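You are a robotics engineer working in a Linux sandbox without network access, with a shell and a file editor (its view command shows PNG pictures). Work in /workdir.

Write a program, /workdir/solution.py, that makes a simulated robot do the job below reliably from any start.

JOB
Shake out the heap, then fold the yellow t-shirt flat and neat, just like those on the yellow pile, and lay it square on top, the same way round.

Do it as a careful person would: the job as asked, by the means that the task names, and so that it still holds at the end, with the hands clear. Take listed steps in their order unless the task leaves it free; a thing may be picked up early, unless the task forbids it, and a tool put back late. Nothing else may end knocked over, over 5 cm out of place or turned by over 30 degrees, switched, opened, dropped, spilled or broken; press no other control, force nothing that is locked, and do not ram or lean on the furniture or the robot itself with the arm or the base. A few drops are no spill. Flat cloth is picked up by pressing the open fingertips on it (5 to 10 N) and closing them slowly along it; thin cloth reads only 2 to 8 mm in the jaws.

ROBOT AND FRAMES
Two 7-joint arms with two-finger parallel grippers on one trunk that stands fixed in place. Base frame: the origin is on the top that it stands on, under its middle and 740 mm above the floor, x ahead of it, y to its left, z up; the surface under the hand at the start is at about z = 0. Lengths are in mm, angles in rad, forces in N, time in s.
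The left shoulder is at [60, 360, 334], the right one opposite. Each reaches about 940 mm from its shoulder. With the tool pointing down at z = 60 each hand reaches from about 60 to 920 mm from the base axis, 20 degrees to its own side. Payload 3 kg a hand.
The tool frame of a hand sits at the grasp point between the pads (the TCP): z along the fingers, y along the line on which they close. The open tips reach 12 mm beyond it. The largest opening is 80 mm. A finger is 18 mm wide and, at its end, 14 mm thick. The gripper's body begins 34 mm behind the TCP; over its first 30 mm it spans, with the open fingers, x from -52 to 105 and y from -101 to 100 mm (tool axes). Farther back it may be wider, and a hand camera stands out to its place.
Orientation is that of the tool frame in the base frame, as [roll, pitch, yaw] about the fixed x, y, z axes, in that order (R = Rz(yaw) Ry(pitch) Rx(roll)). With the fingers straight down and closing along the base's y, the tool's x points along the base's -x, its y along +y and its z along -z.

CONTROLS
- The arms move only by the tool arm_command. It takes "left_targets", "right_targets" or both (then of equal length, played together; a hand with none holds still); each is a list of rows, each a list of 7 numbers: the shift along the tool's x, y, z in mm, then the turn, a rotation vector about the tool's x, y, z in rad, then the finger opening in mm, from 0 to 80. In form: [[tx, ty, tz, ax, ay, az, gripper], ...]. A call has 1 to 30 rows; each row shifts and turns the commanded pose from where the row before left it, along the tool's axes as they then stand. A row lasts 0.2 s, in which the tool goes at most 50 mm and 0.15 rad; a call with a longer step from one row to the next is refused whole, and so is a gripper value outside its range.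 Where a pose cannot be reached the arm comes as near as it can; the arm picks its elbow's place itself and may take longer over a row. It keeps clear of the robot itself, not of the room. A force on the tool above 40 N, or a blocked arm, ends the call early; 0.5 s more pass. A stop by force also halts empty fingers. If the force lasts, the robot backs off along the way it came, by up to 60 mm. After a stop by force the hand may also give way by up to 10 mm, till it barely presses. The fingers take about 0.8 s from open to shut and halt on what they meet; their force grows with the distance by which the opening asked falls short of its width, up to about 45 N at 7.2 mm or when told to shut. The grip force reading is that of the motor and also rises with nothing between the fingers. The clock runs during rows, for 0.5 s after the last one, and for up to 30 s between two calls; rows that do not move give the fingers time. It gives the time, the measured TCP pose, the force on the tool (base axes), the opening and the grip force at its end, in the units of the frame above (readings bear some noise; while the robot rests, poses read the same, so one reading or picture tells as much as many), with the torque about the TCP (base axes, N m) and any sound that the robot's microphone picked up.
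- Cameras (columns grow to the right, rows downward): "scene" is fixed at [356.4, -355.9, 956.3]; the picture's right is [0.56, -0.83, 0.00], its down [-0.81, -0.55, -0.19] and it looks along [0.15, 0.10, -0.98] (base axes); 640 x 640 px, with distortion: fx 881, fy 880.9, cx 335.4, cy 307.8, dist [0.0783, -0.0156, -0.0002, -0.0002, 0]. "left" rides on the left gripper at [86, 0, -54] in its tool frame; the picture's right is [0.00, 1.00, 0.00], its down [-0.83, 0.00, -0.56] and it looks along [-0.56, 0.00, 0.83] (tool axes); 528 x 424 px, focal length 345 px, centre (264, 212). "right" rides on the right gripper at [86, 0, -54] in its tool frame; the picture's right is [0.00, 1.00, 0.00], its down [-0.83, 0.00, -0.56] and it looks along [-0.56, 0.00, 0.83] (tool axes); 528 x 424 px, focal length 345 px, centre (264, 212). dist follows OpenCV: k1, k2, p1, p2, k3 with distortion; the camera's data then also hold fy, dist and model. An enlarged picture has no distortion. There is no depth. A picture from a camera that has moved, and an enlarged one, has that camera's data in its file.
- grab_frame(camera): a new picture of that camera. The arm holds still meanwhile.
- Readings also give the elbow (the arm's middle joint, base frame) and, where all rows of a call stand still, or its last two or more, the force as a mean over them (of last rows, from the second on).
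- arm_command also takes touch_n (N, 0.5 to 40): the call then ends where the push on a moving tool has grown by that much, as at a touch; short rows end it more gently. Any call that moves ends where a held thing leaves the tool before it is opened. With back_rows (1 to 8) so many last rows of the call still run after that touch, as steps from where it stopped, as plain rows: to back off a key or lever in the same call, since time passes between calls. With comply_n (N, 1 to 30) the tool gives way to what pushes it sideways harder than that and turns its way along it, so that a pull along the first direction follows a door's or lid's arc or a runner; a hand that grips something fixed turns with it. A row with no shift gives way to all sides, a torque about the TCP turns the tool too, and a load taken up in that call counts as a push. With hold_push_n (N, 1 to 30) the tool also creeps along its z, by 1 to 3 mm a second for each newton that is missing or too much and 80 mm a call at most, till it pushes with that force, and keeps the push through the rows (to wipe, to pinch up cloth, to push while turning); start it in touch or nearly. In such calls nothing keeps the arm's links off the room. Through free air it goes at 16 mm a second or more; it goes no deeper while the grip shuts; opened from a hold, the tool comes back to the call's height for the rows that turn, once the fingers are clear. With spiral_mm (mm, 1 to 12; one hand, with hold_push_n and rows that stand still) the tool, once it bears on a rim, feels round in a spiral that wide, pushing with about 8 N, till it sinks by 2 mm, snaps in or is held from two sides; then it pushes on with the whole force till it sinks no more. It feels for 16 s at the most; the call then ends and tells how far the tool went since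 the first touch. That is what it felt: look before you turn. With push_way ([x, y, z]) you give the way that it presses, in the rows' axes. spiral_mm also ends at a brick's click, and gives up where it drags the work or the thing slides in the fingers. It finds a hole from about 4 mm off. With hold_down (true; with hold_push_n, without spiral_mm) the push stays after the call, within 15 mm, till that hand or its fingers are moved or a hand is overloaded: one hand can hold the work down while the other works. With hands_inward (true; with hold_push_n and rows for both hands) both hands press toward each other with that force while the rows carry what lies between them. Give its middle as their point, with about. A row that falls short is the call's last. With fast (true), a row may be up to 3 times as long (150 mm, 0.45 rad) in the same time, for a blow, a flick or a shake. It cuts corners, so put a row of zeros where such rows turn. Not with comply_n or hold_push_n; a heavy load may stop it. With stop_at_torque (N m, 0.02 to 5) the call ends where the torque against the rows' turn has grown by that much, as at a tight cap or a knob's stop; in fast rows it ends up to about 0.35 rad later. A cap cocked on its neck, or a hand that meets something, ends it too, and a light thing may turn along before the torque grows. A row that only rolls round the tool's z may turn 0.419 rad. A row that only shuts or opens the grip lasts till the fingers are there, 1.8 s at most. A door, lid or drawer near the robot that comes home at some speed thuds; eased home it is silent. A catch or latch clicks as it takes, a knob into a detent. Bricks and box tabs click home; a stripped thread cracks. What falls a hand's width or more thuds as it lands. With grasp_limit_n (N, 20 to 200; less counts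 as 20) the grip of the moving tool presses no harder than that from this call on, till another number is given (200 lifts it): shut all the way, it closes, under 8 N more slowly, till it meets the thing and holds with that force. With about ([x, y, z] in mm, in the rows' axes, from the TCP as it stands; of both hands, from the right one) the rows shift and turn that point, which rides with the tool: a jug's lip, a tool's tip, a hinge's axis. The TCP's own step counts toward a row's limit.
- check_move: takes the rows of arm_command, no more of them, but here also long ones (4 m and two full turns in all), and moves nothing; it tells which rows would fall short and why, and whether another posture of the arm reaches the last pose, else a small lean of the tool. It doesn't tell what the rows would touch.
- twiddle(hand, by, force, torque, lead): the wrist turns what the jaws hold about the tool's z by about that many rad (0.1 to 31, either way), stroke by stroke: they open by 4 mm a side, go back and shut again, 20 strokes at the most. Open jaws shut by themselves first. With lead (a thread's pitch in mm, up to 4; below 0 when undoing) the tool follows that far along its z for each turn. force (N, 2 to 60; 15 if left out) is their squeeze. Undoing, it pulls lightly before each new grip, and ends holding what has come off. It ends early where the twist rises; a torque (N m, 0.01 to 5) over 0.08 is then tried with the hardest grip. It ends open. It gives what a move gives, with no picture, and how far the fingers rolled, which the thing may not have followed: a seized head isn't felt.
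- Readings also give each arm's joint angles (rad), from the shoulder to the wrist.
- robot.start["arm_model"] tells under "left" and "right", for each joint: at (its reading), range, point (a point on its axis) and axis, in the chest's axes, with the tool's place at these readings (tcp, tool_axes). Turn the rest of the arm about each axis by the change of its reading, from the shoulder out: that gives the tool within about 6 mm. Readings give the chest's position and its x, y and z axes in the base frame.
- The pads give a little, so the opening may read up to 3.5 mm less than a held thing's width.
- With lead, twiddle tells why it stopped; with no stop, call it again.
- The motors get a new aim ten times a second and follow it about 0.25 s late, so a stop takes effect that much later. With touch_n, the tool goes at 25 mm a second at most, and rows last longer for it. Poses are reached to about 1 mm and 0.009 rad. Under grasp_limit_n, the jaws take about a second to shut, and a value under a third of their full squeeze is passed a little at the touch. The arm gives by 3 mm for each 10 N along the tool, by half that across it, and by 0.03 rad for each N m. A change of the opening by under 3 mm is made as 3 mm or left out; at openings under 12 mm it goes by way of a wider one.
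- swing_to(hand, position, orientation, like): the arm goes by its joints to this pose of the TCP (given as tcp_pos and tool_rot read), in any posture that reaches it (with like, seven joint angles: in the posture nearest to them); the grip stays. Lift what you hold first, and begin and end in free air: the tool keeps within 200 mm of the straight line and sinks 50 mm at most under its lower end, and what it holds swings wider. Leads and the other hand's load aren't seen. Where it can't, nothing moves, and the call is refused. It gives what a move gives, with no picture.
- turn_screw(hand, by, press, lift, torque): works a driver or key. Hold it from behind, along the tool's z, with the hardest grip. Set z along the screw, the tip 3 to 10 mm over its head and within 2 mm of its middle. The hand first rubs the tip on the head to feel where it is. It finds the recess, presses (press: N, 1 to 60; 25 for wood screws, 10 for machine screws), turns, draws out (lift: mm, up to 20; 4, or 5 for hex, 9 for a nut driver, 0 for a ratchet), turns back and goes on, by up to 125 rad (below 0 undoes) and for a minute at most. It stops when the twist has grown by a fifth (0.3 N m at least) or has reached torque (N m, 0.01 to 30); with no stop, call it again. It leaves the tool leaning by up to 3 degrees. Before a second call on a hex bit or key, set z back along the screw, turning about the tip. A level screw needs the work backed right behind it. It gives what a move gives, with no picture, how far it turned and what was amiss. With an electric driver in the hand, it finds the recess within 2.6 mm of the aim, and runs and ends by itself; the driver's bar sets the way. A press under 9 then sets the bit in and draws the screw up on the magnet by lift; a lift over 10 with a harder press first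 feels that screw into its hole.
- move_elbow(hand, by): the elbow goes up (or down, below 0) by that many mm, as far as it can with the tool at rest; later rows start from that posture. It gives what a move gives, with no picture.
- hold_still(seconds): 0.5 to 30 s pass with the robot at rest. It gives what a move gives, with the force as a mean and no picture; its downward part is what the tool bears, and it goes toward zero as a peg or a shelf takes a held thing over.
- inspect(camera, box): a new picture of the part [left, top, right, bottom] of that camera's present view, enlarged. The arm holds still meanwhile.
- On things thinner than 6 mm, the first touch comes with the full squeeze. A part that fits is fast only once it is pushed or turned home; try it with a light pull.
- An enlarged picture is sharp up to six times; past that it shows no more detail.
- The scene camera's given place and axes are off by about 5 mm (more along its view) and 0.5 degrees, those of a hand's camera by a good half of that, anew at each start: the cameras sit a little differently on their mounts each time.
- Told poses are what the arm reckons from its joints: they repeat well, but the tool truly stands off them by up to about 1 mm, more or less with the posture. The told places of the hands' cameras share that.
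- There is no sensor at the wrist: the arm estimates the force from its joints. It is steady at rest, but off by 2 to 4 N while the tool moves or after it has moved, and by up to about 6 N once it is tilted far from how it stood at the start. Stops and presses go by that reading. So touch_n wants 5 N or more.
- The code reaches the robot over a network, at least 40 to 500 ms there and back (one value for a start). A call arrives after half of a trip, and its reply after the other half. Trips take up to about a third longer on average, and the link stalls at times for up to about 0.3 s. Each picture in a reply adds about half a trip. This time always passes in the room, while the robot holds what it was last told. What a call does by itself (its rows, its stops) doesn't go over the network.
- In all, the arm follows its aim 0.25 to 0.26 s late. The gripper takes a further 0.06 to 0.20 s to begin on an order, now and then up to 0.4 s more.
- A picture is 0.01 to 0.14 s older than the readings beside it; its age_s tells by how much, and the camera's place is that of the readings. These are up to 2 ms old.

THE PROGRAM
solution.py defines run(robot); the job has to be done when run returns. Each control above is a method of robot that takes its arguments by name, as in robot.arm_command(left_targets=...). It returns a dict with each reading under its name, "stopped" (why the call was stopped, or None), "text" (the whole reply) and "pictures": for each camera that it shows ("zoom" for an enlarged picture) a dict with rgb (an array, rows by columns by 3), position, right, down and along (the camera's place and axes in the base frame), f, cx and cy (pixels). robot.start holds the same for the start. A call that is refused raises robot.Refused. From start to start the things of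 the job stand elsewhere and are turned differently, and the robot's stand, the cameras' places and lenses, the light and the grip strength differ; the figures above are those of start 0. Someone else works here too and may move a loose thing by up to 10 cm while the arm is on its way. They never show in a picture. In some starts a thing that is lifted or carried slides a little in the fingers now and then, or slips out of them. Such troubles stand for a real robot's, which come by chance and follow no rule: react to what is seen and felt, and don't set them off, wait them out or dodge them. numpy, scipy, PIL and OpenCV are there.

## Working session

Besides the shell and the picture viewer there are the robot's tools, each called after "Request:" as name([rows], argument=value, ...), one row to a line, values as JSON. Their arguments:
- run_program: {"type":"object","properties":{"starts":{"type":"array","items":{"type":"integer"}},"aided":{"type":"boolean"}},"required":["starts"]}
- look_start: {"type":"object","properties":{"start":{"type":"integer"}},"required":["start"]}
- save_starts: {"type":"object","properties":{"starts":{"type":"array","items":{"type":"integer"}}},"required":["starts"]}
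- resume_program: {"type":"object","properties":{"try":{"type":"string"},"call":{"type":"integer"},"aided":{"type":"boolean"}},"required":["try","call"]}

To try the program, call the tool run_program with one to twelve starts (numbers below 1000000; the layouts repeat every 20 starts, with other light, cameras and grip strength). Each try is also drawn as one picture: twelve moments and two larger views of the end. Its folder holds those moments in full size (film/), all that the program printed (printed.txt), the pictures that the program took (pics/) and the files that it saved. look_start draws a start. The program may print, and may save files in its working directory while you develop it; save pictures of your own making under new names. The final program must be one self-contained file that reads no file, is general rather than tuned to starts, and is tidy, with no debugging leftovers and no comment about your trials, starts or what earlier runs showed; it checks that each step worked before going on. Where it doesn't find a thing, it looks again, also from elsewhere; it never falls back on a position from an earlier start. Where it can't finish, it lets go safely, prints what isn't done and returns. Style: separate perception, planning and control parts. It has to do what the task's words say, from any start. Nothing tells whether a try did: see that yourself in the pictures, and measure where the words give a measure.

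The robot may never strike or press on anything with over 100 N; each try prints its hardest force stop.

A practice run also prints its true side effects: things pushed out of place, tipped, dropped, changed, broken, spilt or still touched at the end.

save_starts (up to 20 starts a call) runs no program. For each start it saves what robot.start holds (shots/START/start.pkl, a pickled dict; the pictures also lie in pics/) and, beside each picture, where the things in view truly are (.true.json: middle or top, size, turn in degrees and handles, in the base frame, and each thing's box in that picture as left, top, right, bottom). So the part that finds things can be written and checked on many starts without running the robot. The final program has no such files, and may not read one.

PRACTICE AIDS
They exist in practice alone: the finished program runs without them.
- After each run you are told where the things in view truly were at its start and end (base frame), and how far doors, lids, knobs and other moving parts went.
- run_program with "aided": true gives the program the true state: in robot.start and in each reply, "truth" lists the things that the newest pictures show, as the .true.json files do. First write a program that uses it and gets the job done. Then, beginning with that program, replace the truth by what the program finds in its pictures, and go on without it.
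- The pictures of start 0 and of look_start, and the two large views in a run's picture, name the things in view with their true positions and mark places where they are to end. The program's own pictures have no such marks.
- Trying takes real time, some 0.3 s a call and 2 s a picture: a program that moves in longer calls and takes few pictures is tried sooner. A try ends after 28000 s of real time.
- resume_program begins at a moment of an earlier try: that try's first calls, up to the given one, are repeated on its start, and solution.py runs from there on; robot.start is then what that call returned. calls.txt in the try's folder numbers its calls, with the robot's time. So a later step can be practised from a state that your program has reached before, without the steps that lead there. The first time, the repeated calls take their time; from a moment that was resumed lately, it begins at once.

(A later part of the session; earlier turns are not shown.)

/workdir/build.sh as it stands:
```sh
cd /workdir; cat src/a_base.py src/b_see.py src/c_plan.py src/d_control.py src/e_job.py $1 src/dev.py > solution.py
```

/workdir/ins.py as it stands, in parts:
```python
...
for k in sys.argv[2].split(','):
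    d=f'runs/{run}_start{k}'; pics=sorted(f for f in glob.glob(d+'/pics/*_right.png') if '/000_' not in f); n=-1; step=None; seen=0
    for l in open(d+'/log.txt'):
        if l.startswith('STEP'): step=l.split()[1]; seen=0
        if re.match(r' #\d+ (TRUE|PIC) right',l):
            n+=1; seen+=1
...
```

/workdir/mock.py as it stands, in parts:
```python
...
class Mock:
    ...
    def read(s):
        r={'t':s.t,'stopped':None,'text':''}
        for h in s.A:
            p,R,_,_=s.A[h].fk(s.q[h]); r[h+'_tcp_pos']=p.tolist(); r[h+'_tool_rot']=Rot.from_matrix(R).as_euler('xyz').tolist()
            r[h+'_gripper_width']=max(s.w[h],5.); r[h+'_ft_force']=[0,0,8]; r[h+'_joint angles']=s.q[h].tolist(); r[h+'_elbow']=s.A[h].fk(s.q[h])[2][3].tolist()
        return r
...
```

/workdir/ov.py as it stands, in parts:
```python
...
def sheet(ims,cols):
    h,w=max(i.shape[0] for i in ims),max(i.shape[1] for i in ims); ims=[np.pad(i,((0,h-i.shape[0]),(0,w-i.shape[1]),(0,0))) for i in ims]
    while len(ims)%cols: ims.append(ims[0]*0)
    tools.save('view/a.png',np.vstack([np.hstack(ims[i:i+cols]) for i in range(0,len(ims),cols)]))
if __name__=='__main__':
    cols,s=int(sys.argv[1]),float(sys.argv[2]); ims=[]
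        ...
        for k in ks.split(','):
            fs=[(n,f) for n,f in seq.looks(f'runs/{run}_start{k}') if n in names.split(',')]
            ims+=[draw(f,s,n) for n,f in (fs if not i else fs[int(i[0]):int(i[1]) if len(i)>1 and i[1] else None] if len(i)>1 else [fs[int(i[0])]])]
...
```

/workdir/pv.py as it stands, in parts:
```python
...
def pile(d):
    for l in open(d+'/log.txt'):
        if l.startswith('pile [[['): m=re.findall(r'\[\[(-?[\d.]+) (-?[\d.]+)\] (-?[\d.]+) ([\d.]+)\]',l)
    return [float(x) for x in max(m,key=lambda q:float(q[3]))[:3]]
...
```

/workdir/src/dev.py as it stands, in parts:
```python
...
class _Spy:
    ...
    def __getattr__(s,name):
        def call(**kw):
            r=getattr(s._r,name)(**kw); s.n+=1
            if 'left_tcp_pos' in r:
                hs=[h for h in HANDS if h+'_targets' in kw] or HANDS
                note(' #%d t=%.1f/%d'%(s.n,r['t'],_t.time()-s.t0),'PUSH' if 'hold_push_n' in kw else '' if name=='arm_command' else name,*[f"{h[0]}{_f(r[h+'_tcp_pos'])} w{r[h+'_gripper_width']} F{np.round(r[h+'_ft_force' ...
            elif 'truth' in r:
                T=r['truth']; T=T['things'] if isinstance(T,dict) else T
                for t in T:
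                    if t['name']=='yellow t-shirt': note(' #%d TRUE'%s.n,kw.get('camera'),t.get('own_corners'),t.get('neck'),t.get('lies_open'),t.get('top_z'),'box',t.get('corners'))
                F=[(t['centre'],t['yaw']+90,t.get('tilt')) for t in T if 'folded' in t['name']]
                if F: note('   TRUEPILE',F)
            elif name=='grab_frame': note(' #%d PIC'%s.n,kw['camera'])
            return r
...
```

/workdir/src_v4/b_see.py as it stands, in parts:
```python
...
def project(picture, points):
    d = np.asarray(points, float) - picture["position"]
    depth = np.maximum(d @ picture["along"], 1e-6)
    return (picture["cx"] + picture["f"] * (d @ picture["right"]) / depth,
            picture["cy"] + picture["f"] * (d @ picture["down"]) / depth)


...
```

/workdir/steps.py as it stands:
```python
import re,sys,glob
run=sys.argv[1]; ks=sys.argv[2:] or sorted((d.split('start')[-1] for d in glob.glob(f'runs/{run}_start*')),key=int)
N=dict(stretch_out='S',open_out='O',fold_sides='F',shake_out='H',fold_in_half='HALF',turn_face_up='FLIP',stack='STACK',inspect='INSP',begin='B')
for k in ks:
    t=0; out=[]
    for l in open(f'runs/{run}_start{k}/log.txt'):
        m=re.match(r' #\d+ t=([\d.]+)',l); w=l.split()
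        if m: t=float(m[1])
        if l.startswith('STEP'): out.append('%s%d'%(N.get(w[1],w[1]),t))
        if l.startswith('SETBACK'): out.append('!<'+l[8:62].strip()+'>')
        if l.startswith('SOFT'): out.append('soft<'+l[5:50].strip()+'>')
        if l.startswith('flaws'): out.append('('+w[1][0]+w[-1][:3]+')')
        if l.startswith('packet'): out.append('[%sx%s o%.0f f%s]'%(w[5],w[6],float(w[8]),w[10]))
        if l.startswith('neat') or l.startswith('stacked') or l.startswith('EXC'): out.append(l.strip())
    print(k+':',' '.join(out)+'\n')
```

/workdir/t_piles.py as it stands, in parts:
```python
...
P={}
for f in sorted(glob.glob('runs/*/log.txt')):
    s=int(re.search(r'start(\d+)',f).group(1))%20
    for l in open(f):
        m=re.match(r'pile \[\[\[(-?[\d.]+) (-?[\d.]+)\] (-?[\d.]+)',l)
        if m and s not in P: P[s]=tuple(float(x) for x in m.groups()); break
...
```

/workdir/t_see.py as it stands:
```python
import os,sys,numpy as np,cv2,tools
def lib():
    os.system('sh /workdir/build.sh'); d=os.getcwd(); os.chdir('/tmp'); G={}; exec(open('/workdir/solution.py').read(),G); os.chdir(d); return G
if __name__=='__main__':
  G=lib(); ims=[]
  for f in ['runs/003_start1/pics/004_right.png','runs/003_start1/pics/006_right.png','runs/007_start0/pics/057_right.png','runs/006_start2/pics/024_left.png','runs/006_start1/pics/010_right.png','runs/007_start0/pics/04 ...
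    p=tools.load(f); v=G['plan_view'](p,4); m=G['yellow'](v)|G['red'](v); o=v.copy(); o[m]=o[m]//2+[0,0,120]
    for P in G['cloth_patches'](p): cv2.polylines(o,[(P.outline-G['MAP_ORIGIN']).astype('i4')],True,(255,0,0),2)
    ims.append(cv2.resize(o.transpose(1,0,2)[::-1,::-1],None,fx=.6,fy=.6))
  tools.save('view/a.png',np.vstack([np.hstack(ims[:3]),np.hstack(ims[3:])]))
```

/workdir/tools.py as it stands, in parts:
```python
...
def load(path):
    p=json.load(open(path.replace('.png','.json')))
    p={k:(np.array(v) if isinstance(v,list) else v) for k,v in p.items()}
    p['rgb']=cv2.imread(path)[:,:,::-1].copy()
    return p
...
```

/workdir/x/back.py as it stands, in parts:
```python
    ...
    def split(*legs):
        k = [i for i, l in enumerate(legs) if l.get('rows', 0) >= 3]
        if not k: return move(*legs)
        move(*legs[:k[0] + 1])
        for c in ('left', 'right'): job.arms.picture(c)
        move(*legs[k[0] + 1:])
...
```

Request:
run_program(starts=[64,65,66,67,68,69,70,71,72,74,76,77], aided=true)

```text
start 64: the program ran to its end; ended at 426 s after 140 calls; force stops 0; side effects: none; picture: runs/036_start64/film.png
truly, at the start (base frame, mm): yellow t-shirt middle [333.0, -354.0, 35.0], its own corners (two of the hem, then the upper outer ends) [[377.0, -362.0, 1.0], [327.0, -382.0, 2.0], [218.0, -364.0, 1.0], [373.0, -297.0, 1.0]], the middle of its top edge [304.0, -354.0, 56.0], 18% lying open; caddy leaflet middle [624.0, 35.0, 133.0], turned -90.0 degrees; checked cloth middle [545.0, -604.0, 18.0], its own corners [[558.0, -573.0, 1.0], [454.0, -569.0, 37.0], [487.0, -541.0, 25.0], [600.0, -737.0, 6.0]], 30% lying open
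truly, at the end (base frame, mm): yellow t-shirt middle [104.0, -554.0, 54.0], its own corners (two of the hem, then the upper outer ends) [[164.0, -472.0, 43.0], [180.0, -572.0, 48.0], [166.0, -499.0, 58.0], [149.0, -588.0, 60.0]], the middle of its top edge [216.0, -512.0, 43.0], 29% lying open; caddy leaflet middle [624.0, 35.0, 133.0], turned -90.0 degrees

start 65: the program ran to its end; ended at 346 s after 113 calls; force stops 1, the hardest at 40 N; side effects: none; picture: runs/036_start65/film.png
truly, at the start (base frame, mm): yellow t-shirt middle [307.0, -355.0, 35.0], its own corners (two of the hem, then the upper outer ends) [[263.0, -348.0, 1.0], [313.0, -328.0, 2.0], [423.0, -345.0, 1.0], [268.0, -413.0, 1.0]], the middle of its top edge [337.0, -355.0, 56.0], 18% lying open; caddy leaflet middle [624.0, 35.0, 133.0], turned -90.0 degrees; folded yellow t-shirt middle [251.0, -597.0, 31.0], turned -90.0 degrees; checked cloth middle [545.0, -604.0, 18.0], its own corners [[558.0, -573.0, 1.0], [454.0, -569.0, 37.0], [487.0, -541.0, 25.0], [600.0, -737.0, 6.0]], 30% lying open; folded yellow t-shirt middle [261.0, -594.0, 10.0], turned -93.0 degrees; teal caddy middle [245.0, 135.0, 13.0], turned -90.0 degrees
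truly, at the end (base frame, mm): yellow t-shirt middle [242.0, -601.0, 54.0], its own corners (two of the hem, then the upper outer ends) [[330.0, -527.0, 53.0], [327.0, -635.0, 43.0], [318.0, -562.0, 51.0], [278.0, -633.0, 53.0]], the middle of its top edge [359.0, -610.0, 43.0], 28% lying open; caddy leaflet middle [624.0, 35.0, 133.0], turned -90.0 degrees; checked cloth middle [545.0, -604.0, 18.0], its own corners [[558.0, -573.0, 1.0], [454.0, -569.0, 37.0], [486.0, -541.0, 25.0], [600.0, -737.0, 6.0]], 30% lying open

start 66: the program ran to its end; ended at 365 s after 126 calls; force stops 0; side effects: none; picture: runs/036_start66/film.png
truly, at the start (base frame, mm): yellow t-shirt middle [311.0, -352.0, 32.0], its own corners (two of the hem, then the upper outer ends) [[316.0, -431.0, 1.0], [307.0, -359.0, 1.0], [409.0, -302.0, 1.0], [234.0, -407.0, 1.0]], the middle of its top edge [333.0, -268.0, 5.0], 20% lying open; caddy leaflet middle [624.0, 35.0, 133.0], turned -90.0 degrees; folded yellow t-shirt middle [220.0, -582.0, 31.0], turned -87.0 degrees; folded yellow t-shirt middle [231.0, -576.0, 10.0], turned -89.0 degrees; checked cloth middle [545.0, -604.0, 18.0], its own corners [[558.0, -573.0, 1.0], [454.0, -569.0, 37.0], [487.0, -541.0, 25.0], [600.0, -737.0, 6.0]], 30% lying open
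truly, at the end (base frame, mm): yellow t-shirt middle [202.0, -573.0, 54.0], its own corners (two of the hem, then the upper outer ends) [[291.0, -515.0, 49.0], [274.0, -623.0, 53.0], [267.0, -525.0, 61.0], [225.0, -583.0, 50.0]], the middle of its top edge [316.0, -570.0, 43.0], 26% lying open; folded yellow t-shirt middle [216.0, -584.0, 31.0], turned -88.0 degrees; folded yellow t-shirt middle [221.0, -580.0, 10.0], turned -88.0 degrees; caddy leaflet middle [624.0, 35.0, 133.0], turned -90.0 degrees; checked cloth middle [545.0, -604.0, 18.0], its own corners [[558.0, -573.0, 1.0], [454.0, -569.0, 37.0], [486.0, -541.0, 25.0], [600.0, -737.0, 6.0]], 30% lying open

start 67: the program ran to its end; ended at 453 s after 140 calls; force stops 0; side effects: none; picture: runs/036_start67/film.png
truly, at the start (base frame, mm): yellow t-shirt middle [329.0, -358.0, 32.0], its own corners (two of the hem, then the upper outer ends) [[325.0, -279.0, 1.0], [334.0, -351.0, 1.0], [231.0, -407.0, 1.0], [406.0, -303.0, 1.0]], the middle of its top edge [307.0, -442.0, 5.0], 20% lying open; caddy leaflet middle [624.0, 35.0, 133.0], turned -90.0 degrees; checked cloth middle [545.0, -604.0, 18.0], its own corners [[558.0, -573.0, 1.0], [454.0, -569.0, 37.0], [487.0, -541.0, 25.0], [600.0, -737.0, 6.0]], 30% lying open; folded yellow t-shirt middle [193.0, -580.0, 31.0], turned -100.0 degrees; folded yellow t-shirt middle [203.0, -582.0, 10.0], turned -103.0 degrees
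truly, at the end (base frame, mm): yellow t-shirt middle [169.0, -565.0, 54.0], its own corners (two of the hem, then the upper outer ends) [[246.0, -492.0, 42.0], [245.0, -605.0, 43.0], [239.0, -515.0, 66.0], [163.0, -567.0, 58.0]], the middle of its top edge [290.0, -577.0, 43.0], 27% lying open; folded yellow t-shirt middle [191.0, -580.0, 31.0], turned -100.0 degrees; folded yellow t-shirt middle [192.0, -586.0, 10.0], turned -101.0 degrees; caddy leaflet middle [624.0, 35.0, 133.0], turned -90.0 degrees

start 68: the program ran to its end; ended at 386 s after 129 calls; force stops 0; side effects: none; picture: runs/036_start68/film.png
truly, at the start (base frame, mm): yellow t-shirt middle [311.0, -352.0, 32.0], its own corners (two of the hem, then the upper outer ends) [[316.0, -431.0, 1.0], [307.0, -359.0, 1.0], [409.0, -302.0, 1.0], [234.0, -407.0, 1.0]], the middle of its top edge [333.0, -268.0, 5.0], 20% lying open; caddy leaflet middle [624.0, 35.0, 133.0], turned -90.0 degrees; checked cloth middle [545.0, -604.0, 18.0], its own corners [[558.0, -573.0, 1.0], [454.0, -569.0, 37.0], [487.0, -541.0, 25.0], [600.0, -737.0, 6.0]], 30% lying open; folded yellow t-shirt middle [105.0, -586.0, 31.0], turned -87.0 degrees; folded yellow t-shirt middle [116.0, -580.0, 10.0], turned -90.0 degrees; teal caddy middle [245.0, 135.0, 13.0], turned -90.0 degrees
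truly, at the end (base frame, mm): yellow t-shirt middle [90.0, -576.0, 56.0], its own corners (two of the hem, then the upper outer ends) [[176.0, -522.0, 44.0], [171.0, -575.0, 46.0], [136.0, -512.0, 68.0], [120.0, -610.0, 51.0]], the middle of its top edge [200.0, -552.0, 44.0], 25% lying open; folded yellow t-shirt middle [108.0, -583.0, 31.0], turned -88.0 degrees; folded yellow t-shirt middle [114.0, -579.0, 10.0], turned -88.0 degrees; caddy leaflet middle [624.0, 35.0, 133.0], turned -90.0 degrees

start 69: the program ran to its end; ended at 855 s after 265 calls; force stops 0; side effects: none; picture: runs/036_start69/film.png
truly, at the start (base frame, mm): yellow t-shirt middle [329.0, -358.0, 32.0], its own corners (two of the hem, then the upper outer ends) [[325.0, -279.0, 1.0], [334.0, -351.0, 1.0], [231.0, -407.0, 1.0], [406.0, -303.0, 1.0]], the middle of its top edge [307.0, -442.0, 5.0], 20% lying open; caddy leaflet middle [624.0, 35.0, 133.0], turned -90.0 degrees; folded yellow t-shirt middle [219.0, -573.0, 31.0], turned -98.0 degrees; folded yellow t-shirt middle [229.0, -576.0, 10.0], turned -101.0 degrees; checked cloth middle [545.0, -604.0, 18.0], its own corners [[558.0, -573.0, 1.0], [454.0, -569.0, 37.0], [487.0, -541.0, 25.0], [600.0, -737.0, 6.0]], 30% lying open
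truly, at the end (base frame, mm): yellow t-shirt middle [429.0, -269.0, 14.0], its own corners (two of the hem, then the upper outer ends) [[361.0, -130.0, 2.0], [259.0, -135.0, 3.0], [499.0, -185.0, 21.0], [478.0, -317.0, 3.0]], the middle of its top edge [573.0, -419.0, 14.0], 45% lying open; checked cloth middle [545.0, -604.0, 18.0], its own corners [[558.0, -573.0, 1.0], [454.0, -569.0, 37.0], [486.0, -541.0, 25.0], [600.0, -737.0, 6.0]], 30% lying open; caddy leaflet middle [624.0, 35.0, 133.0], turned -90.0 degrees
Not done: the shirt does not lie folded and square on the pile in its place. Last trouble: the packet does not lie square on the pile

start 70: the program ran to its end; ended at 374 s after 124 calls; force stops 0; side effects: none; picture: runs/036_start70/film.png
truly, at the start (base frame, mm): yellow t-shirt middle [329.0, -358.0, 32.0], its own corners (two of the hem, then the upper outer ends) [[325.0, -279.0, 1.0], [334.0, -351.0, 1.0], [231.0, -407.0, 1.0], [406.0, -303.0, 1.0]], the middle of its top edge [307.0, -442.0, 5.0], 20% lying open; caddy leaflet middle [624.0, 35.0, 133.0], turned -90.0 degrees; checked cloth middle [545.0, -604.0, 18.0], its own corners [[558.0, -573.0, 1.0], [454.0, -569.0, 37.0], [487.0, -541.0, 25.0], [600.0, -737.0, 6.0]], 30% lying open
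truly, at the end (base frame, mm): yellow t-shirt middle [121.0, -573.0, 54.0], its own corners (two of the hem, then the upper outer ends) [[199.0, -494.0, 46.0], [210.0, -606.0, 44.0], [186.0, -527.0, 62.0], [134.0, -569.0, 47.0]], the middle of its top edge [238.0, -573.0, 43.0], 28% lying open; folded yellow t-shirt middle [135.0, -583.0, 31.0], turned -90.0 degrees; caddy leaflet middle [624.0, 35.0, 133.0], turned -90.0 degrees

start 71: the program ran to its end; ended at 366 s after 122 calls; force stops 0; side effects: none; picture: runs/036_start71/film.png
truly, at the start (base frame, mm): yellow t-shirt middle [311.0, -352.0, 32.0], its own corners (two of the hem, then the upper outer ends) [[316.0, -431.0, 1.0], [307.0, -359.0, 1.0], [409.0, -302.0, 1.0], [234.0, -407.0, 1.0]], the middle of its top edge [333.0, -268.0, 5.0], 20% lying open; caddy leaflet middle [624.0, 35.0, 133.0], turned -90.0 degrees; folded yellow t-shirt middle [230.0, -600.0, 31.0], turned -94.0 degrees; folded yellow t-shirt middle [240.0, -600.0, 10.0], turned -96.0 degrees; checked cloth middle [545.0, -604.0, 18.0], its own corners [[558.0, -573.0, 1.0], [454.0, -569.0, 37.0], [487.0, -541.0, 25.0], [600.0, -737.0, 6.0]], 30% lying open; teal caddy middle [245.0, 135.0, 13.0], turned -90.0 degrees
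truly, at the end (base frame, mm): yellow t-shirt middle [207.0, -591.0, 54.0], its own corners (two of the hem, then the upper outer ends) [[314.0, -573.0, 46.0], [285.0, -640.0, 47.0], [245.0, -543.0, 58.0], [210.0, -627.0, 55.0]], the middle of its top edge [321.0, -568.0, 44.0], 26% lying open; folded yellow t-shirt middle [231.0, -598.0, 31.0], turned -94.0 degrees; folded yellow t-shirt middle [233.0, -600.0, 10.0], turned -94.0 degrees; caddy leaflet middle [624.0, 35.0, 133.0], turned -90.0 degrees; checked cloth middle [545.0, -604.0, 18.0], its own corners [[558.0, -573.0, 1.0], [454.0, -569.0, 37.0], [486.0, -541.0, 25.0], [600.0, -737.0, 6.0]], 30% lying open

start 72: the program ran to its end; ended at 809 s after 271 calls; force stops 1, the hardest at 40 N; side effects: none; picture: runs/036_start72/film.png
truly, at the start (base frame, mm): yellow t-shirt middle [333.0, -354.0, 35.0], its own corners (two of the hem, then the upper outer ends) [[377.0, -362.0, 1.0], [327.0, -382.0, 2.0], [218.0, -364.0, 1.0], [373.0, -297.0, 1.0]], the middle of its top edge [304.0, -354.0, 56.0], 18% lying open; caddy leaflet middle [624.0, 35.0, 133.0], turned -90.0 degrees; checked cloth middle [545.0, -604.0, 18.0], its own corners [[558.0, -573.0, 1.0], [454.0, -569.0, 37.0], [487.0, -541.0, 25.0], [600.0, -737.0, 6.0]], 30% lying open; folded yellow t-shirt middle [191.0, -574.0, 10.0], turned -80.0 degrees; teal caddy middle [245.0, 135.0, 13.0], turned -90.0 degrees
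truly, at the end (base frame, mm): yellow t-shirt middle [463.0, -341.0, 17.0], its own corners (two of the hem, then the upper outer ends) [[394.0, -180.0, 2.0], [507.0, -185.0, 2.0], [443.0, -380.0, 13.0], [402.0, -229.0, 27.0]], the middle of its top edge [455.0, -357.0, 8.0], 33% lying open; folded yellow t-shirt middle [179.0, -582.0, 31.0], turned -78.0 degrees; folded yellow t-shirt middle [183.0, -576.0, 10.0], turned -78.0 degrees; caddy leaflet middle [624.0, 35.0, 133.0], turned -90.0 degrees
Not done: the shirt does not lie folded and square on the pile in its place. Last trouble: the packet does not lie square on the pile

start 74: the program ran to its end; ended at 388 s after 137 calls; force stops 2, the hardest at 40 N; side effects: none; picture: runs/036_start74/film.png
truly, at the start (base frame, mm): yellow t-shirt middle [333.0, -354.0, 35.0], its own corners (two of the hem, then the upper outer ends) [[377.0, -362.0, 1.0], [327.0, -382.0, 2.0], [218.0, -364.0, 1.0], [373.0, -297.0, 1.0]], the middle of its top edge [304.0, -354.0, 56.0], 18% lying open; caddy leaflet middle [624.0, 35.0, 133.0], turned -90.0 degrees; checked cloth middle [545.0, -604.0, 18.0], its own corners [[558.0, -573.0, 1.0], [454.0, -569.0, 37.0], [487.0, -541.0, 25.0], [600.0, -737.0, 6.0]], 30% lying open
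truly, at the end (base frame, mm): yellow t-shirt middle [79.0, -551.0, 55.0], its own corners (two of the hem, then the upper outer ends) [[175.0, -502.0, 45.0], [143.0, -592.0, 43.0], [132.0, -493.0, 62.0], [106.0, -584.0, 61.0]], the middle of its top edge [200.0, -524.0, 43.0], 28% lying open; folded yellow t-shirt middle [105.0, -555.0, 31.0], turned -86.0 degrees; folded yellow t-shirt middle [110.0, -550.0, 10.0], turned -86.0 degrees; caddy leaflet middle [624.0, 35.0, 133.0], turned -90.0 degrees

start 76: the program ran to its end; ended at 851 s after 278 calls; force stops 0; side effects: none; picture: runs/036_start76/film.png
truly, at the start (base frame, mm): yellow t-shirt middle [333.0, -354.0, 35.0], its own corners (two of the hem, then the upper outer ends) [[377.0, -362.0, 1.0], [327.0, -382.0, 2.0], [218.0, -364.0, 1.0], [373.0, -297.0, 1.0]], the middle of its top edge [304.0, -354.0, 56.0], 18% lying open; caddy leaflet middle [624.0, 35.0, 133.0], turned -90.0 degrees; checked cloth middle [545.0, -604.0, 18.0], its own corners [[558.0, -573.0, 1.0], [454.0, -569.0, 37.0], [487.0, -541.0, 25.0], [600.0, -737.0, 6.0]], 30% lying open
truly, at the end (base frame, mm): yellow t-shirt middle [419.0, -285.0, 17.0], its own corners (two of the hem, then the upper outer ends) [[355.0, -214.0, 2.0], [257.0, -165.0, 2.0], [472.0, -184.0, 18.0], [486.0, -283.0, 3.0]], the middle of its top edge [576.0, -413.0, 7.0], 41% lying open; checked cloth middle [545.0, -604.0, 18.0], its own corners [[558.0, -573.0, 1.0], [453.0, -569.0, 37.0], [486.0, -541.0, 25.0], [600.0, -737.0, 6.0]], 30% lying open; caddy leaflet middle [624.0, 35.0, 133.0], turned -90.0 degrees
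Not done: the shirt does not lie folded and square on the pile in its place. Last trouble: the packet does not lie square on the pile

start 77: the program ran to its end; ended at 363 s after 124 calls; force stops 0; side effects: none; picture: runs/036_start77/film.png
truly, at the start (base frame, mm): yellow t-shirt middle [311.0, -352.0, 32.0], its own corners (two of the hem, then the upper outer ends) [[316.0, -431.0, 1.0], [307.0, -359.0, 1.0], [409.0, -302.0, 1.0], [234.0, -407.0, 1.0]], the middle of its top edge [333.0, -268.0, 5.0], 20% lying open; caddy leaflet middle [624.0, 35.0, 133.0], turned -90.0 degrees; checked cloth middle [545.0, -604.0, 18.0], its own corners [[558.0, -573.0, 1.0], [454.0, -569.0, 37.0], [487.0, -541.0, 25.0], [600.0, -737.0, 6.0]], 30% lying open; folded yellow t-shirt middle [101.0, -568.0, 31.0], turned -94.0 degrees; folded yellow t-shirt middle [111.0, -569.0, 10.0], turned -97.0 degrees
truly, at the end (base frame, mm): yellow t-shirt middle [85.0, -560.0, 55.0], its own corners (two of the hem, then the upper outer ends) [[188.0, -545.0, 43.0], [162.0, -620.0, 43.0], [128.0, -509.0, 66.0], [97.0, -641.0, 51.0]], the middle of its top edge [199.0, -550.0, 45.0], 25% lying open; folded yellow t-shirt middle [101.0, -564.0, 31.0], turned -94.0 degrees; folded yellow t-shirt middle [103.0, -567.0, 10.0], turned -95.0 degrees; caddy leaflet middle [624.0, 35.0, 133.0], turned -90.0 degrees
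```

```bash
cd /workdir; python3 steps.py 036 | sed 's/neat \[[^]]*\]//g' | cut -c1-1300
```

```text
64: B0 H5 S30 S54 O78 S109 O132 F170 (T1.3) F209 (F0.4) F247 (T0.7) HALF271 [436x180 o8 f0.97] fetch_pile299 [225x186 o4 f0.95]  STACK337 [226x186 o4 f0.95]  smooth368 stacked [19.61 5.89] 6.92 4.01 [-114 -98] [119 98] stacked [19.09 6.02] 8.22 6.18 [-116 -98] [121 99] return_pile388 check_stack424 stacked [19.04 5.81] 8.93 8.13 [-114 -97] [123 100]

65: B0 H5 S27 S55 O91 F126 (F4.3) F166 (T0.7) HALF199 [432x177 o11 f0.98] fetch_pile227 [221x186 o3 f0.94]  STACK262 [221x186 o3 f0.94]  smooth293 stacked [2.68 -9.94] 4.19 12.23 [-118 -107] [117 95] stacked [2.14 -12.94] 7.94 15.45 [-119 -110] [117 96] return_pile313 check_stack345 stacked [1.96 -12.93] 7.72 15.39 [-119 -110] [116 95]

66: B0 H5 S32 O60 S84 O112 F147 (F3.7) F185 (T0.9) HALF213 [432x164 o9 f1.00] fetch_pile244 [218x172 o6 f0.97]  STACK281 [219x172 o6 f0.97]  smooth311 stacked [3.48 17.40] -3.94 11.10 [-117 -91] [112 106] stacked [1.54 15.40] 1.60 10.20 [-119 -92] [114 105] return_pile333 check_stack363 stacked [1.50 15.40] 1.43 13.27 [-119 -93] [115 108]

67: B0 H5 S27 S58 O84 F130 (T3.1) F173 (F0.9) F208 (T1.2) F238 (F0.7) F273 (T0.9) HALF291 [425x164 o13 f1.01] fetch_pile321 [212x179 o5 f0.94]  STACK362 [212x179 o5 f0.94]  smooth397 stacked [-2.31 -4.79] 17.67 9.79 [-119 -86] [108 104] stacked [-0.77 -6.72] 17.75 12.70 [-127 -86] [110 105] return_pile418 check_stack450 stacked [-0.07 -6.88] 16.98 10.64 [-125 -88] [110 103]

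68: B0 H6 S34 O66 S91 O117 F157 (F4.9) F199 (T0.8) HALF228 [433x166 o11 f0.98] soft<the left hand fell short> fetch_pile260 [218x171 o2 f0.95]  STACK299 [218x171 o2 f0.95]  smooth332 stacked [-7.81 11.91] 9.01 4.73 [-119 -87] [108 98] stacked [-9.60 14.46] 17.20 7.01 [-120 -88] [108 102] return_pile352 check_stack384 stacked [-9.45 14.67] 16.86 7.14 [-118 -87] [106 102]

69: B0 H5 S29 S56 O87 F128 (T4.1) F165 (F0.7) F204 (T0.7) HALF230 [436x170 o10 f0.99] fetch_pile264 [227x182 o5 f0.94]  STACK306 [227x182 o4 f0.94]  smooth344 stacked [-12.50 18.89] 19.20 18.65 [-133 -88] [109 109] !<the packet does not lie square on the pile> B355 H364 lift_off_pile372 return_pile399 S432 S460 O499 F539 (F4.2) F583 (T3.2) F625 (F1.3) F667 (T1.2) F708 (F1.2) F744 (T1.3) F780 (F1.5) F819 (T1.4)

70: B0 H5 S29 S50 O72 F109 (T3.0) F145 (F1.1) F179 (T0.6) HALF206 [425x178 o6 f0.98] fetch_pile239 [216x187 o5 f0.94]  STACK281 [216x187 o5 f0.94]  smooth314 stacked [7.46 -4.07] 7.05 17.72 [-113 -91] [114 112] stacked [5.45 -3.96] 5.84 17.78 [-116 -93] [115 112] return_pile336 check_stack371 stacked [5.59 -4.08] 6.85 17.40 [-115 -93] [115 112]

71: B0 H5 S33 O60 S87 O115 F152 (F3.2) F190 (T0.7) HALF212 [434x166 o7 f0.98] fetch_pile246 [217x176 o3 f0.97]  STACK282 [216x176 o3 f0.97]  smooth310 stacked [-8.34 24] 10.33 11.78 [-126 -99] [109 97] stacked [-10.24 26] 12.36 10.38 [-125 -99] [108 96] return_pile331 check_stack363 stacked [-10.20 25] 11.99 10.94 [-125 -100] [108 96]

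72: B0 H5 S30 S58 O84 S111 O134 S158 O186 S217 O246 S275 O306 F345 (T11.) F385 (F11.) F420 (T5.7) S453 S479 O505 F543 (T6.8) F583 (F2.7) F611 (T0.8) HALF635 [435x164 o12 f0.99] fetch_pile661 [214x172 o4 f0.95]  STACK699 [214x172 o4 f0.95]  smooth730 stacked [-4.87 30] 5.64 14.72 [-129 -92] [109 96] !<the packet does not lie square on the pile> B739 H742 lift_off_pile750 return_pile771

74: B0 H5 S25 S49 O76 S101 O124 F162 (F2.4) F200 (T0.8) HALF222 [433x176 o7 f0.98] fetch_pile248 [222x185 o4 f0.93]  STACK286 [221x185 o4 f0.93]  smooth321 stacked [-5.02 9.98] 12.54 8.75 [-123 -89] [107 100] stacked [-7.98 10.04] 15.83 8.76 [-123 -90] [108 100] return_pile341 soft<stopped in row 21 (right hand): the force on> check_stack386 stacked [-8.12 10.39] 15.57 8.25 [-123 -88] [107 102]

76: B0 H5 S31 S51 S75 S100 S120 O148 F188 (T6.2) F231 (F2.4) F263 (T0.7) HALF288 [437x188 o8 f0.95] fetch_pile315 [220x191 o3 f0.95]  STACK353 [221x191 o4 f0.94]  smooth386 stacked [11.87 33] 10.68 21 [-117 -90] [114 116] !<the packet does not lie square on the pile> B395 H398 lift_off_pile405 return_pile430 S463 S494 O525 F570 (F4.1) F610 (T1.2) F646 (F1.6) F682 (T1.2) F721 (F0.7) F750 (T1.2) F784 (F0.8) F822 (T1.0)

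77: B0 H5 S27 O50 S78 O103 F139 (F2.6) F175 (T0.8) HALF200 [435x162 o7 f0.98] fetch_pile232 [214x168 o3 f0.95]  STACK273 [214x168 o2 f0.95]  smooth303 stacked [0.63 23] 5.27 2.76 [-117 -86] [111 90] stacked [-1.70 25] 8.52 4.92 [-119 -86] [113 92] return_pile324 check_stack360 stacked [-1.31 25] 7.71 4.11 [-119 -85] [114 91]
```

```bash
cd /workdir && cat > fin.py <<'E'
"""final stack views: the plan view at z=56 in the pile's frame, with the pile's outline"""
import sys,re,glob,numpy as np,cv2,tools
from ov import sheet
def views(run,k):
    d=f'runs/{run}_start{k}'; L=open(d+'/log.txt').read().split('\n'); out=[]; pics=sorted(glob.glob(d+'/pics/*_right.png')); n=-1; P=None
    for l in L:
        if re.match(r' #\d+ (TRUE|PIC)',l): 
            c=int(l.split()[0][1:])
            if not out or True: 
                if c!=globals().get('lc'): n+=1
                globals()['lc']=c
        if 'TRUEPILE' in l: v=[float(x) for x in re.findall(r'-?[\d.]+',l)]; P=(v[0],v[1],v[3])
        if l.startswith('pile [[['): v=[float(x) for x in re.findall(r'-?[\d.]+',l)]; Q=(v[0],v[1],v[2])
        if l.startswith('under'): v=[float(x) for x in re.findall(r'-?[\d.]+',l)]; Q=(v[0],v[1],v[2])
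        if l.startswith('stacked'): out.append((pics[n],Q))
    return out
def draw(f,P,label,z=56,s=0.8):
    x,y,a=P; a=np.radians(a); R=np.array([[np.cos(a),-np.sin(a)],[np.sin(a),np.cos(a)]])
    ac,al=np.meshgrid(np.arange(135,-135,-s),np.arange(150,-150,-s)); xy=np.dstack([al,ac])@R.T+(x,y); p=tools.load(f)
    u,v,_=tools.project(p,np.dstack([xy,np.full(ac.shape,z)])); im=cv2.remap(p['rgb'],u.astype('f4'),v.astype('f4'),cv2.INTER_CUBIC)
    im=np.clip(im*(225./np.percentile(im[...,0],97)),0,255).astype('u1')
    cv2.rectangle(im,(int((135-94.5)/s),int((150-114.5)/s)),(int((135+94.5)/s),int((150+114.5)/s)),(0,0,255),1); cv2.putText(im,label,(3,14),0,0.5,(255,255,255),1); return im
if __name__=='__main__':
    run=sys.argv[1]; ims=[]
    for k in sys.argv[2:] or sorted((d.split('start')[-1] for d in glob.glob(f'runs/{run}_start*')),key=int):
        k,*i=k.split(':'); V=views(run,k)
        for j in map(int,i or [-1]):
            if V: ims.append(draw(*V[j],f'{k} {V[j][0][-13:-10]}'))
    sheet(ims,4)
E
python3 fin.py 036
```

```text
(no output)
```

View /workdir/view/a.png

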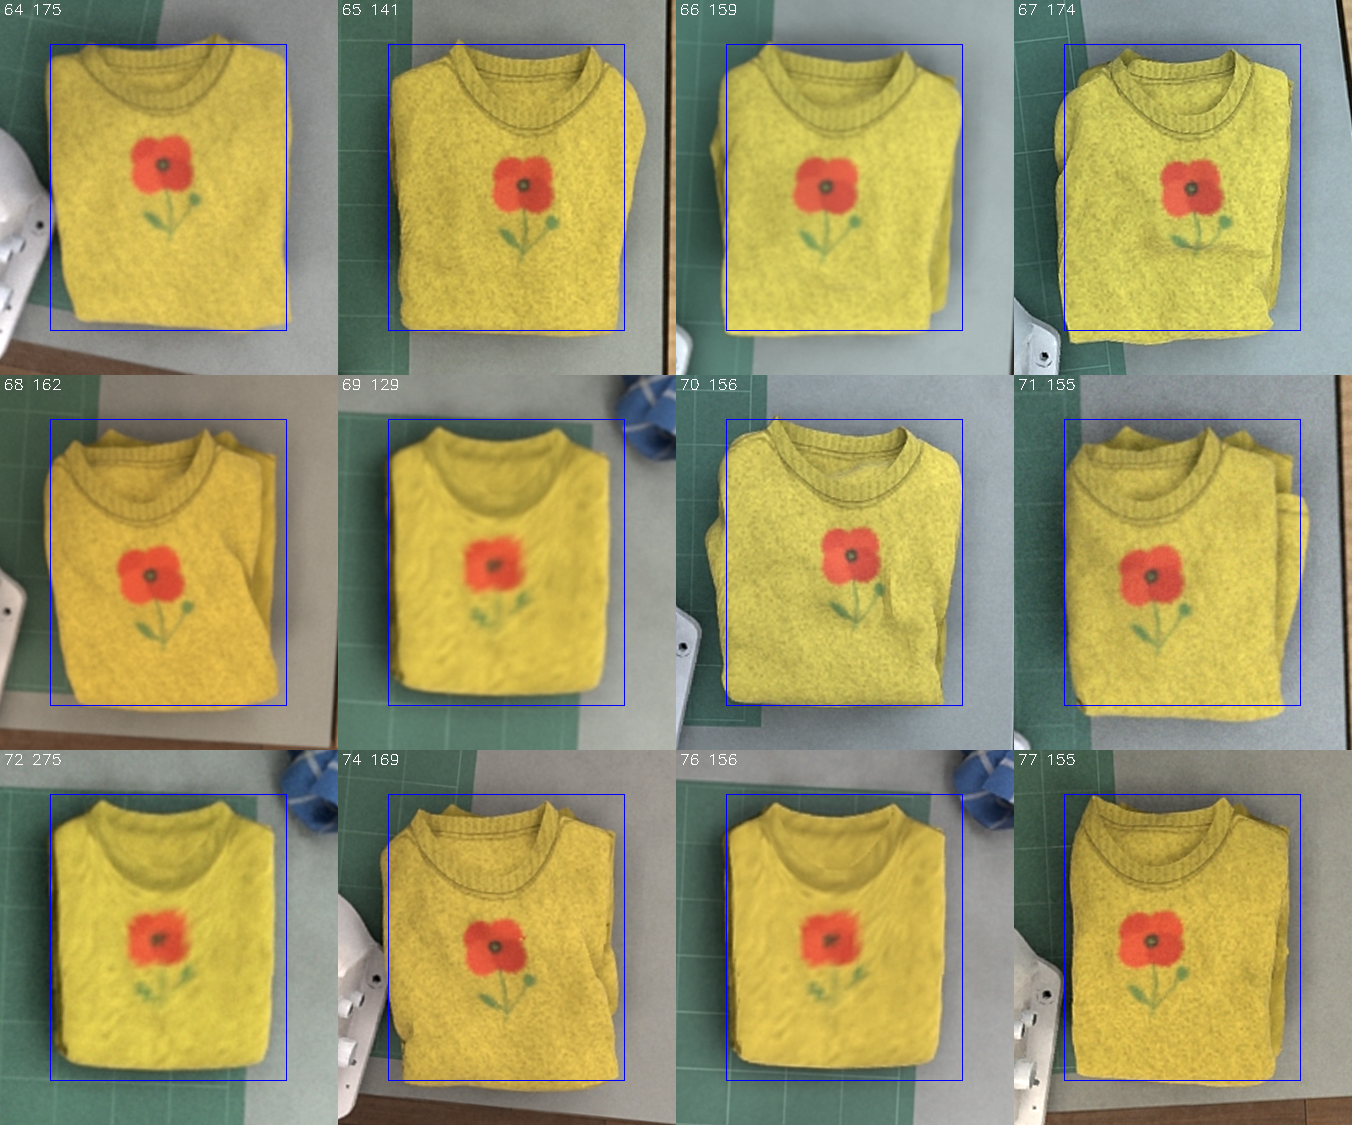

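```bash
cd /workdir && ls runs/036_start69/pics | head -4; cat ov.py; cat t_see.py | head -30; for k in 64 65 66 67 68 69 70 71 72 74 76 77; do echo == $k; grep -B3 "far fold" runs/036_start$k/log.txt | grep -E "edge|far fold" | cut -c1-200; done
```

```text
000_left.json
000_left.png
000_right.json
000_right.png
"""ov.py cols scale run:start:name[:index] ...: surveys drawn in the LAY frame"""
import sys,numpy as np,cv2,tools,seq
from t_see import lib
G=lib(); G['note']=lambda *a:None; L=G['LAY']; P=G['FLAT']
def cloth(p): return [q for q in G['cloth_patches'](p,4) if q.inside.mean(0)[1]>-480][0]
def draw(f,s,name,z=4):
    F,A,C={'turned':(G['TURNED'],(-50,270),(-140,140)),'packet':(L,(170,490),(-140,140)),'strip':(L,(-50,480),(-140,150)),'diag':(L,(-110,520),(-290,190)),'cone':(L,(-130,520),(-230,190))}.get(name,(L,(-60,480),(-290,170)))
    p=tools.load(f); a,c=np.meshgrid(np.arange(A[1],A[0],-s),np.arange(C[0],C[1],s)); xy=F.place(np.dstack([a,c]))
    u,v,_=tools.project(p,np.dstack([xy,np.full(a.shape,z)])); im=cv2.remap(p['rgb'],u.astype('f4'),v.astype('f4'),cv2.INTER_CUBIC)
    im=np.clip(im*(220./np.percentile(im[...,0],97)),0,255).astype('u1')
    px=lambda q:np.column_stack([(A[1]-q[:,0])/s,(q[:,1]-C[0])/s]).round().astype('i4')
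    if name=='line':
        sh=G['best_fit'](cloth(p),P,G['FAR_PART'],L,70)
        cv2.polylines(im,[px(L.local(sh.place(P.corners)))],True,(255,0,0),1)
    q=f.split('/'); cv2.putText(im,q[1].split('start')[-1]+':'+q[-1][:3],(3,im.shape[0]-6),0,0.5,(255,0,255),2)
    return im
def sheet(ims,cols):
    h,w=max(i.shape[0] for i in ims),max(i.shape[1] for i in ims); ims=[np.pad(i,((0,h-i.shape[0]),(0,w-i.shape[1]),(0,0))) for i in ims]
    while len(ims)%cols: ims.append(ims[0]*0)
    tools.save('view/a.png',np.vstack([np.hstack(ims[i:i+cols]) for i in range(0,len(ims),cols)]))
if __name__=='__main__':
    cols,s=int(sys.argv[1]),float(sys.argv[2]); ims=[]
    for a in sys.argv[3:]:
        run,ks,names,*i=a.split(':')
        for k in ks.split(','):
            fs=[(n,f) for n,f in seq.looks(f'runs/{run}_start{k}') if n in names.split(',')]
            ims+=[draw(f,s,n) for n,f in (fs if not i else fs[int(i[0]):int(i[1]) if len(i)>1 and i[1] else None] if len(i)>1 else [fs[int(i[0])]])]
    sheet(ims,cols)
import os,sys,numpy as np,cv2,tools
def lib():
    os.system('sh /workdir/build.sh'); d=os.getcwd(); os.chdir('/tmp'); G={}; exec(open('/workdir/solution.py').read(),G); os.chdir(d); return G
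if __name__=='__main__':
  G=lib(); ims=[]
  for f in ['runs/003_start1/pics/004_right.png','runs/003_start1/pics/006_right.png','runs/007_start0/pics/057_right.png','runs/006_start2/pics/024_left.png','runs/006_start1/pics/010_right.png','runs/007_start0/pics/041_right.png']:
    p=tools.load(f); v=G['plan_view'](p,4); m=G['yellow'](v)|G['red'](v); o=v.copy(); o[m]=o[m]//2+[0,0,120]
    for P in G['cloth_patches'](p): cv2.polylines(o,[(P.outline-G['MAP_ORIGIN']).astype('i4')],True,(255,0,0),2)
    ims.append(cv2.resize(o.transpose(1,0,2)[::-1,::-1],None,fx=.6,fy=.6))
  tools.save('view/a.png',np.vstack([np.hstack(ims[:3]),np.hstack(ims[3:])]))
== 64
edge [81 86 91 95 98 100 105 108] body 0.94 sleeve 29 hem 4.10 crooked 1.58
far fold {left:[-0.83 29] right:[0.00 0.00]} {left:252 right:69}
== 65
edge [79 82 83 84 86 89 92 94] body 0.87 sleeve 27 hem 2.49 crooked 1.53
far fold {left:[-1.97 27] right:[0.00 0.00]} {left:229 right:70}
== 66
edge [84 90 94 96 97 99 100 103] body 0.83 sleeve 29 hem 1.32 crooked 2.88
far fold {left:[-0.31 29] right:[0.00 0.00]} {left:246 right:82}
== 67
edge [63 68 72 75 77 81 81 80] body 0.94 sleeve 36 hem 3.15 crooked 2.92
far fold {left:[1.20 35] right:[0.00 0.00]} {left:195 right:40}
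== 68
edge [85 89 92 96 98 99 100 101] body 0.84 sleeve 22 hem 2.52 crooked 2.11
far fold {left:[0.16 22] right:[0.00 0.00]} {left:255 right:89}
== 69
edge [78 82 89 91 93 96 98 100] body 0.85 sleeve 43 hem 4.27 crooked 2.29
far fold {left:[-0.43 35] right:[0.00 0.00]} {left:221 right:55}
== 70
edge [74 81 83 83 85 86 84 84] body 0.91 sleeve 25 hem 5.46 crooked 4.03
far fold {left:[3.70 25] right:[0.00 0.00]} {left:221 right:65}
== 71
edge [94 98 100 102 104 105 106 108] body 0.90 sleeve 32 hem 2.35 crooked 1.29
far fold {left:[-0.58 32] right:[0.00 0.00]} {left:252 right:94}
== 72
edge [77 83 89 93 97 101 104 112] body 0.92 sleeve 12.03 hem 2.68 crooked 1.64
far fold {left:[2.52 11.77] right:[0.00 0.00]} {left:278 right:86}
== 74
edge [92 93 93 92 91 90 88 89] body 0.90 sleeve 41 hem 5.57 crooked 1.08
far fold {left:[-10.11 34] right:[0.00 0.00]} {left:211 right:90}
== 76
edge [69 81 87 92 95 97 102 106] body 0.89 sleeve 17.48 hem 11.91 crooked 5.05
far fold {left:[-3.29 17.17] right:[0.00 0.00]} {left:264 right:61}
== 77
edge [96 99 101 103 105 107 108 109] body 0.85 sleeve 20 hem 6.72 crooked 0.88
far fold {left:[1.43 20] right:[0.00 0.00]} {left:273 right:115}
```

```bash
cd /workdir && sed -i "s/pics=sorted(glob.glob(d+'\/pics\/\*_right.png')); n=-1/pics=sorted(glob.glob(d+'\/pics\/*_right.png')); n=0/" fin.py && python3 ov.py 3 1.2 036:64,65,66,67,68,69,70,71,72,74,76,77:strip:0
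```

```text
Traceback (most recent call last):
  File "/workdir/ov.py", line 27, in <module>
    ims+=[draw(f,s,n) for n,f in (fs if not i else fs[int(i[0]):int(i[1]) if len(i)>1 and i[1] else None] if len(i)>1 else [fs[int(i[0])]])]
          ~~~~^^^^^^^
  File "/workdir/ov.py", line 7, in draw
    F,A,C={'turned':(G['TURNED'],(-50,270),(-140,140)),'packet':(L,(170,490),(-140,140)),'strip':(L,(-50,480),(-140,150)),'diag':(L,(-110,520),(-290,190)),'cone':(L,(-130,520),(-230,190))}.get(name,(L,(-60,480),(-290,170)))
                     ~^^^^^^^^^^
KeyError: 'TURNED'
```

View /workdir/view/a.png

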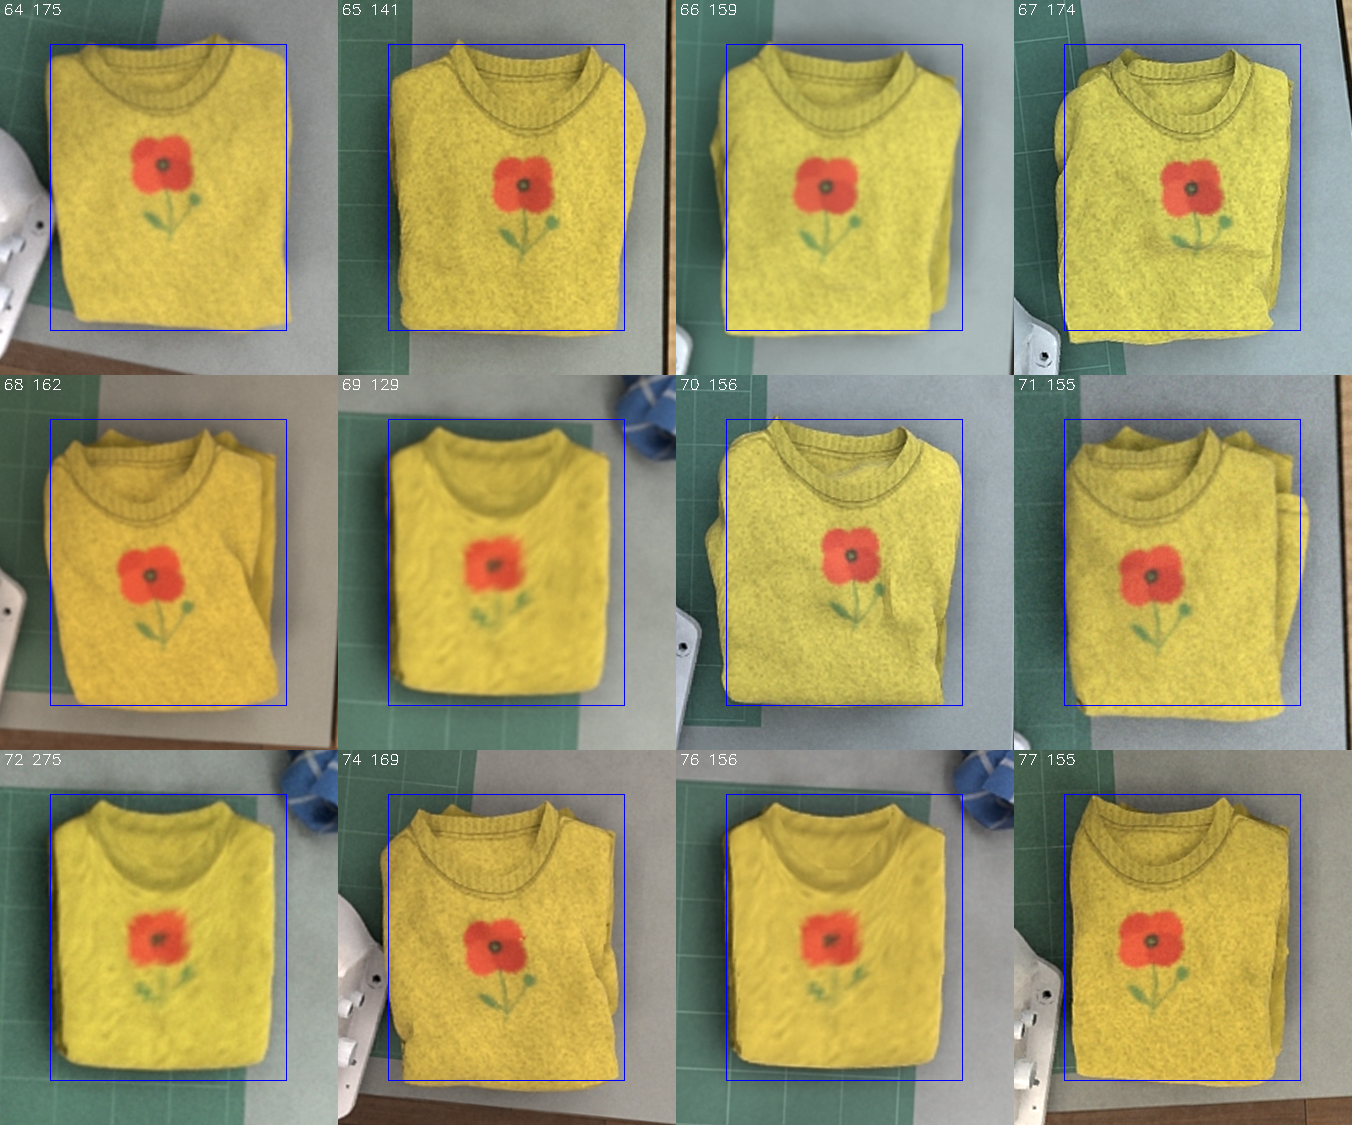

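```bash
cd /workdir && sed -i "s/'turned':(G\['TURNED'\],(-50,270),(-140,140)),//" ov.py && cat seq.py && python3 ov.py 3 1.1 036:64,65,66,67,68,69,70,71,72,74,76,77:strip:0
```

```text
"""seq.py run names scale last starts...: plan views of the surveys with these names"""
import sys,re,surv,tools,numpy as np,cv2
def looks(d):
    out=[];n=-1;V=surv.views(d)
    for l in open(d+'/log.txt'):
        if re.match(r' #\d+ (TRUE|PIC) right',l): n+=1
        if l.startswith('look ') and n<len(V): out.append((l.split()[1],V[n]))
    return out
if __name__=='__main__':
    run,names,s=sys.argv[1],sys.argv[2].split(','),float(sys.argv[3]); last=int(sys.argv[4])
    rows=[]
    for k in sys.argv[5:]:
        d=f'runs/{run}_start{k}'
        rows.append([surv.pv(f,s,box=(90,650,-500,110)) for name,f in looks(d) if name in names][-last:])
    surv.sheet(rows)
```

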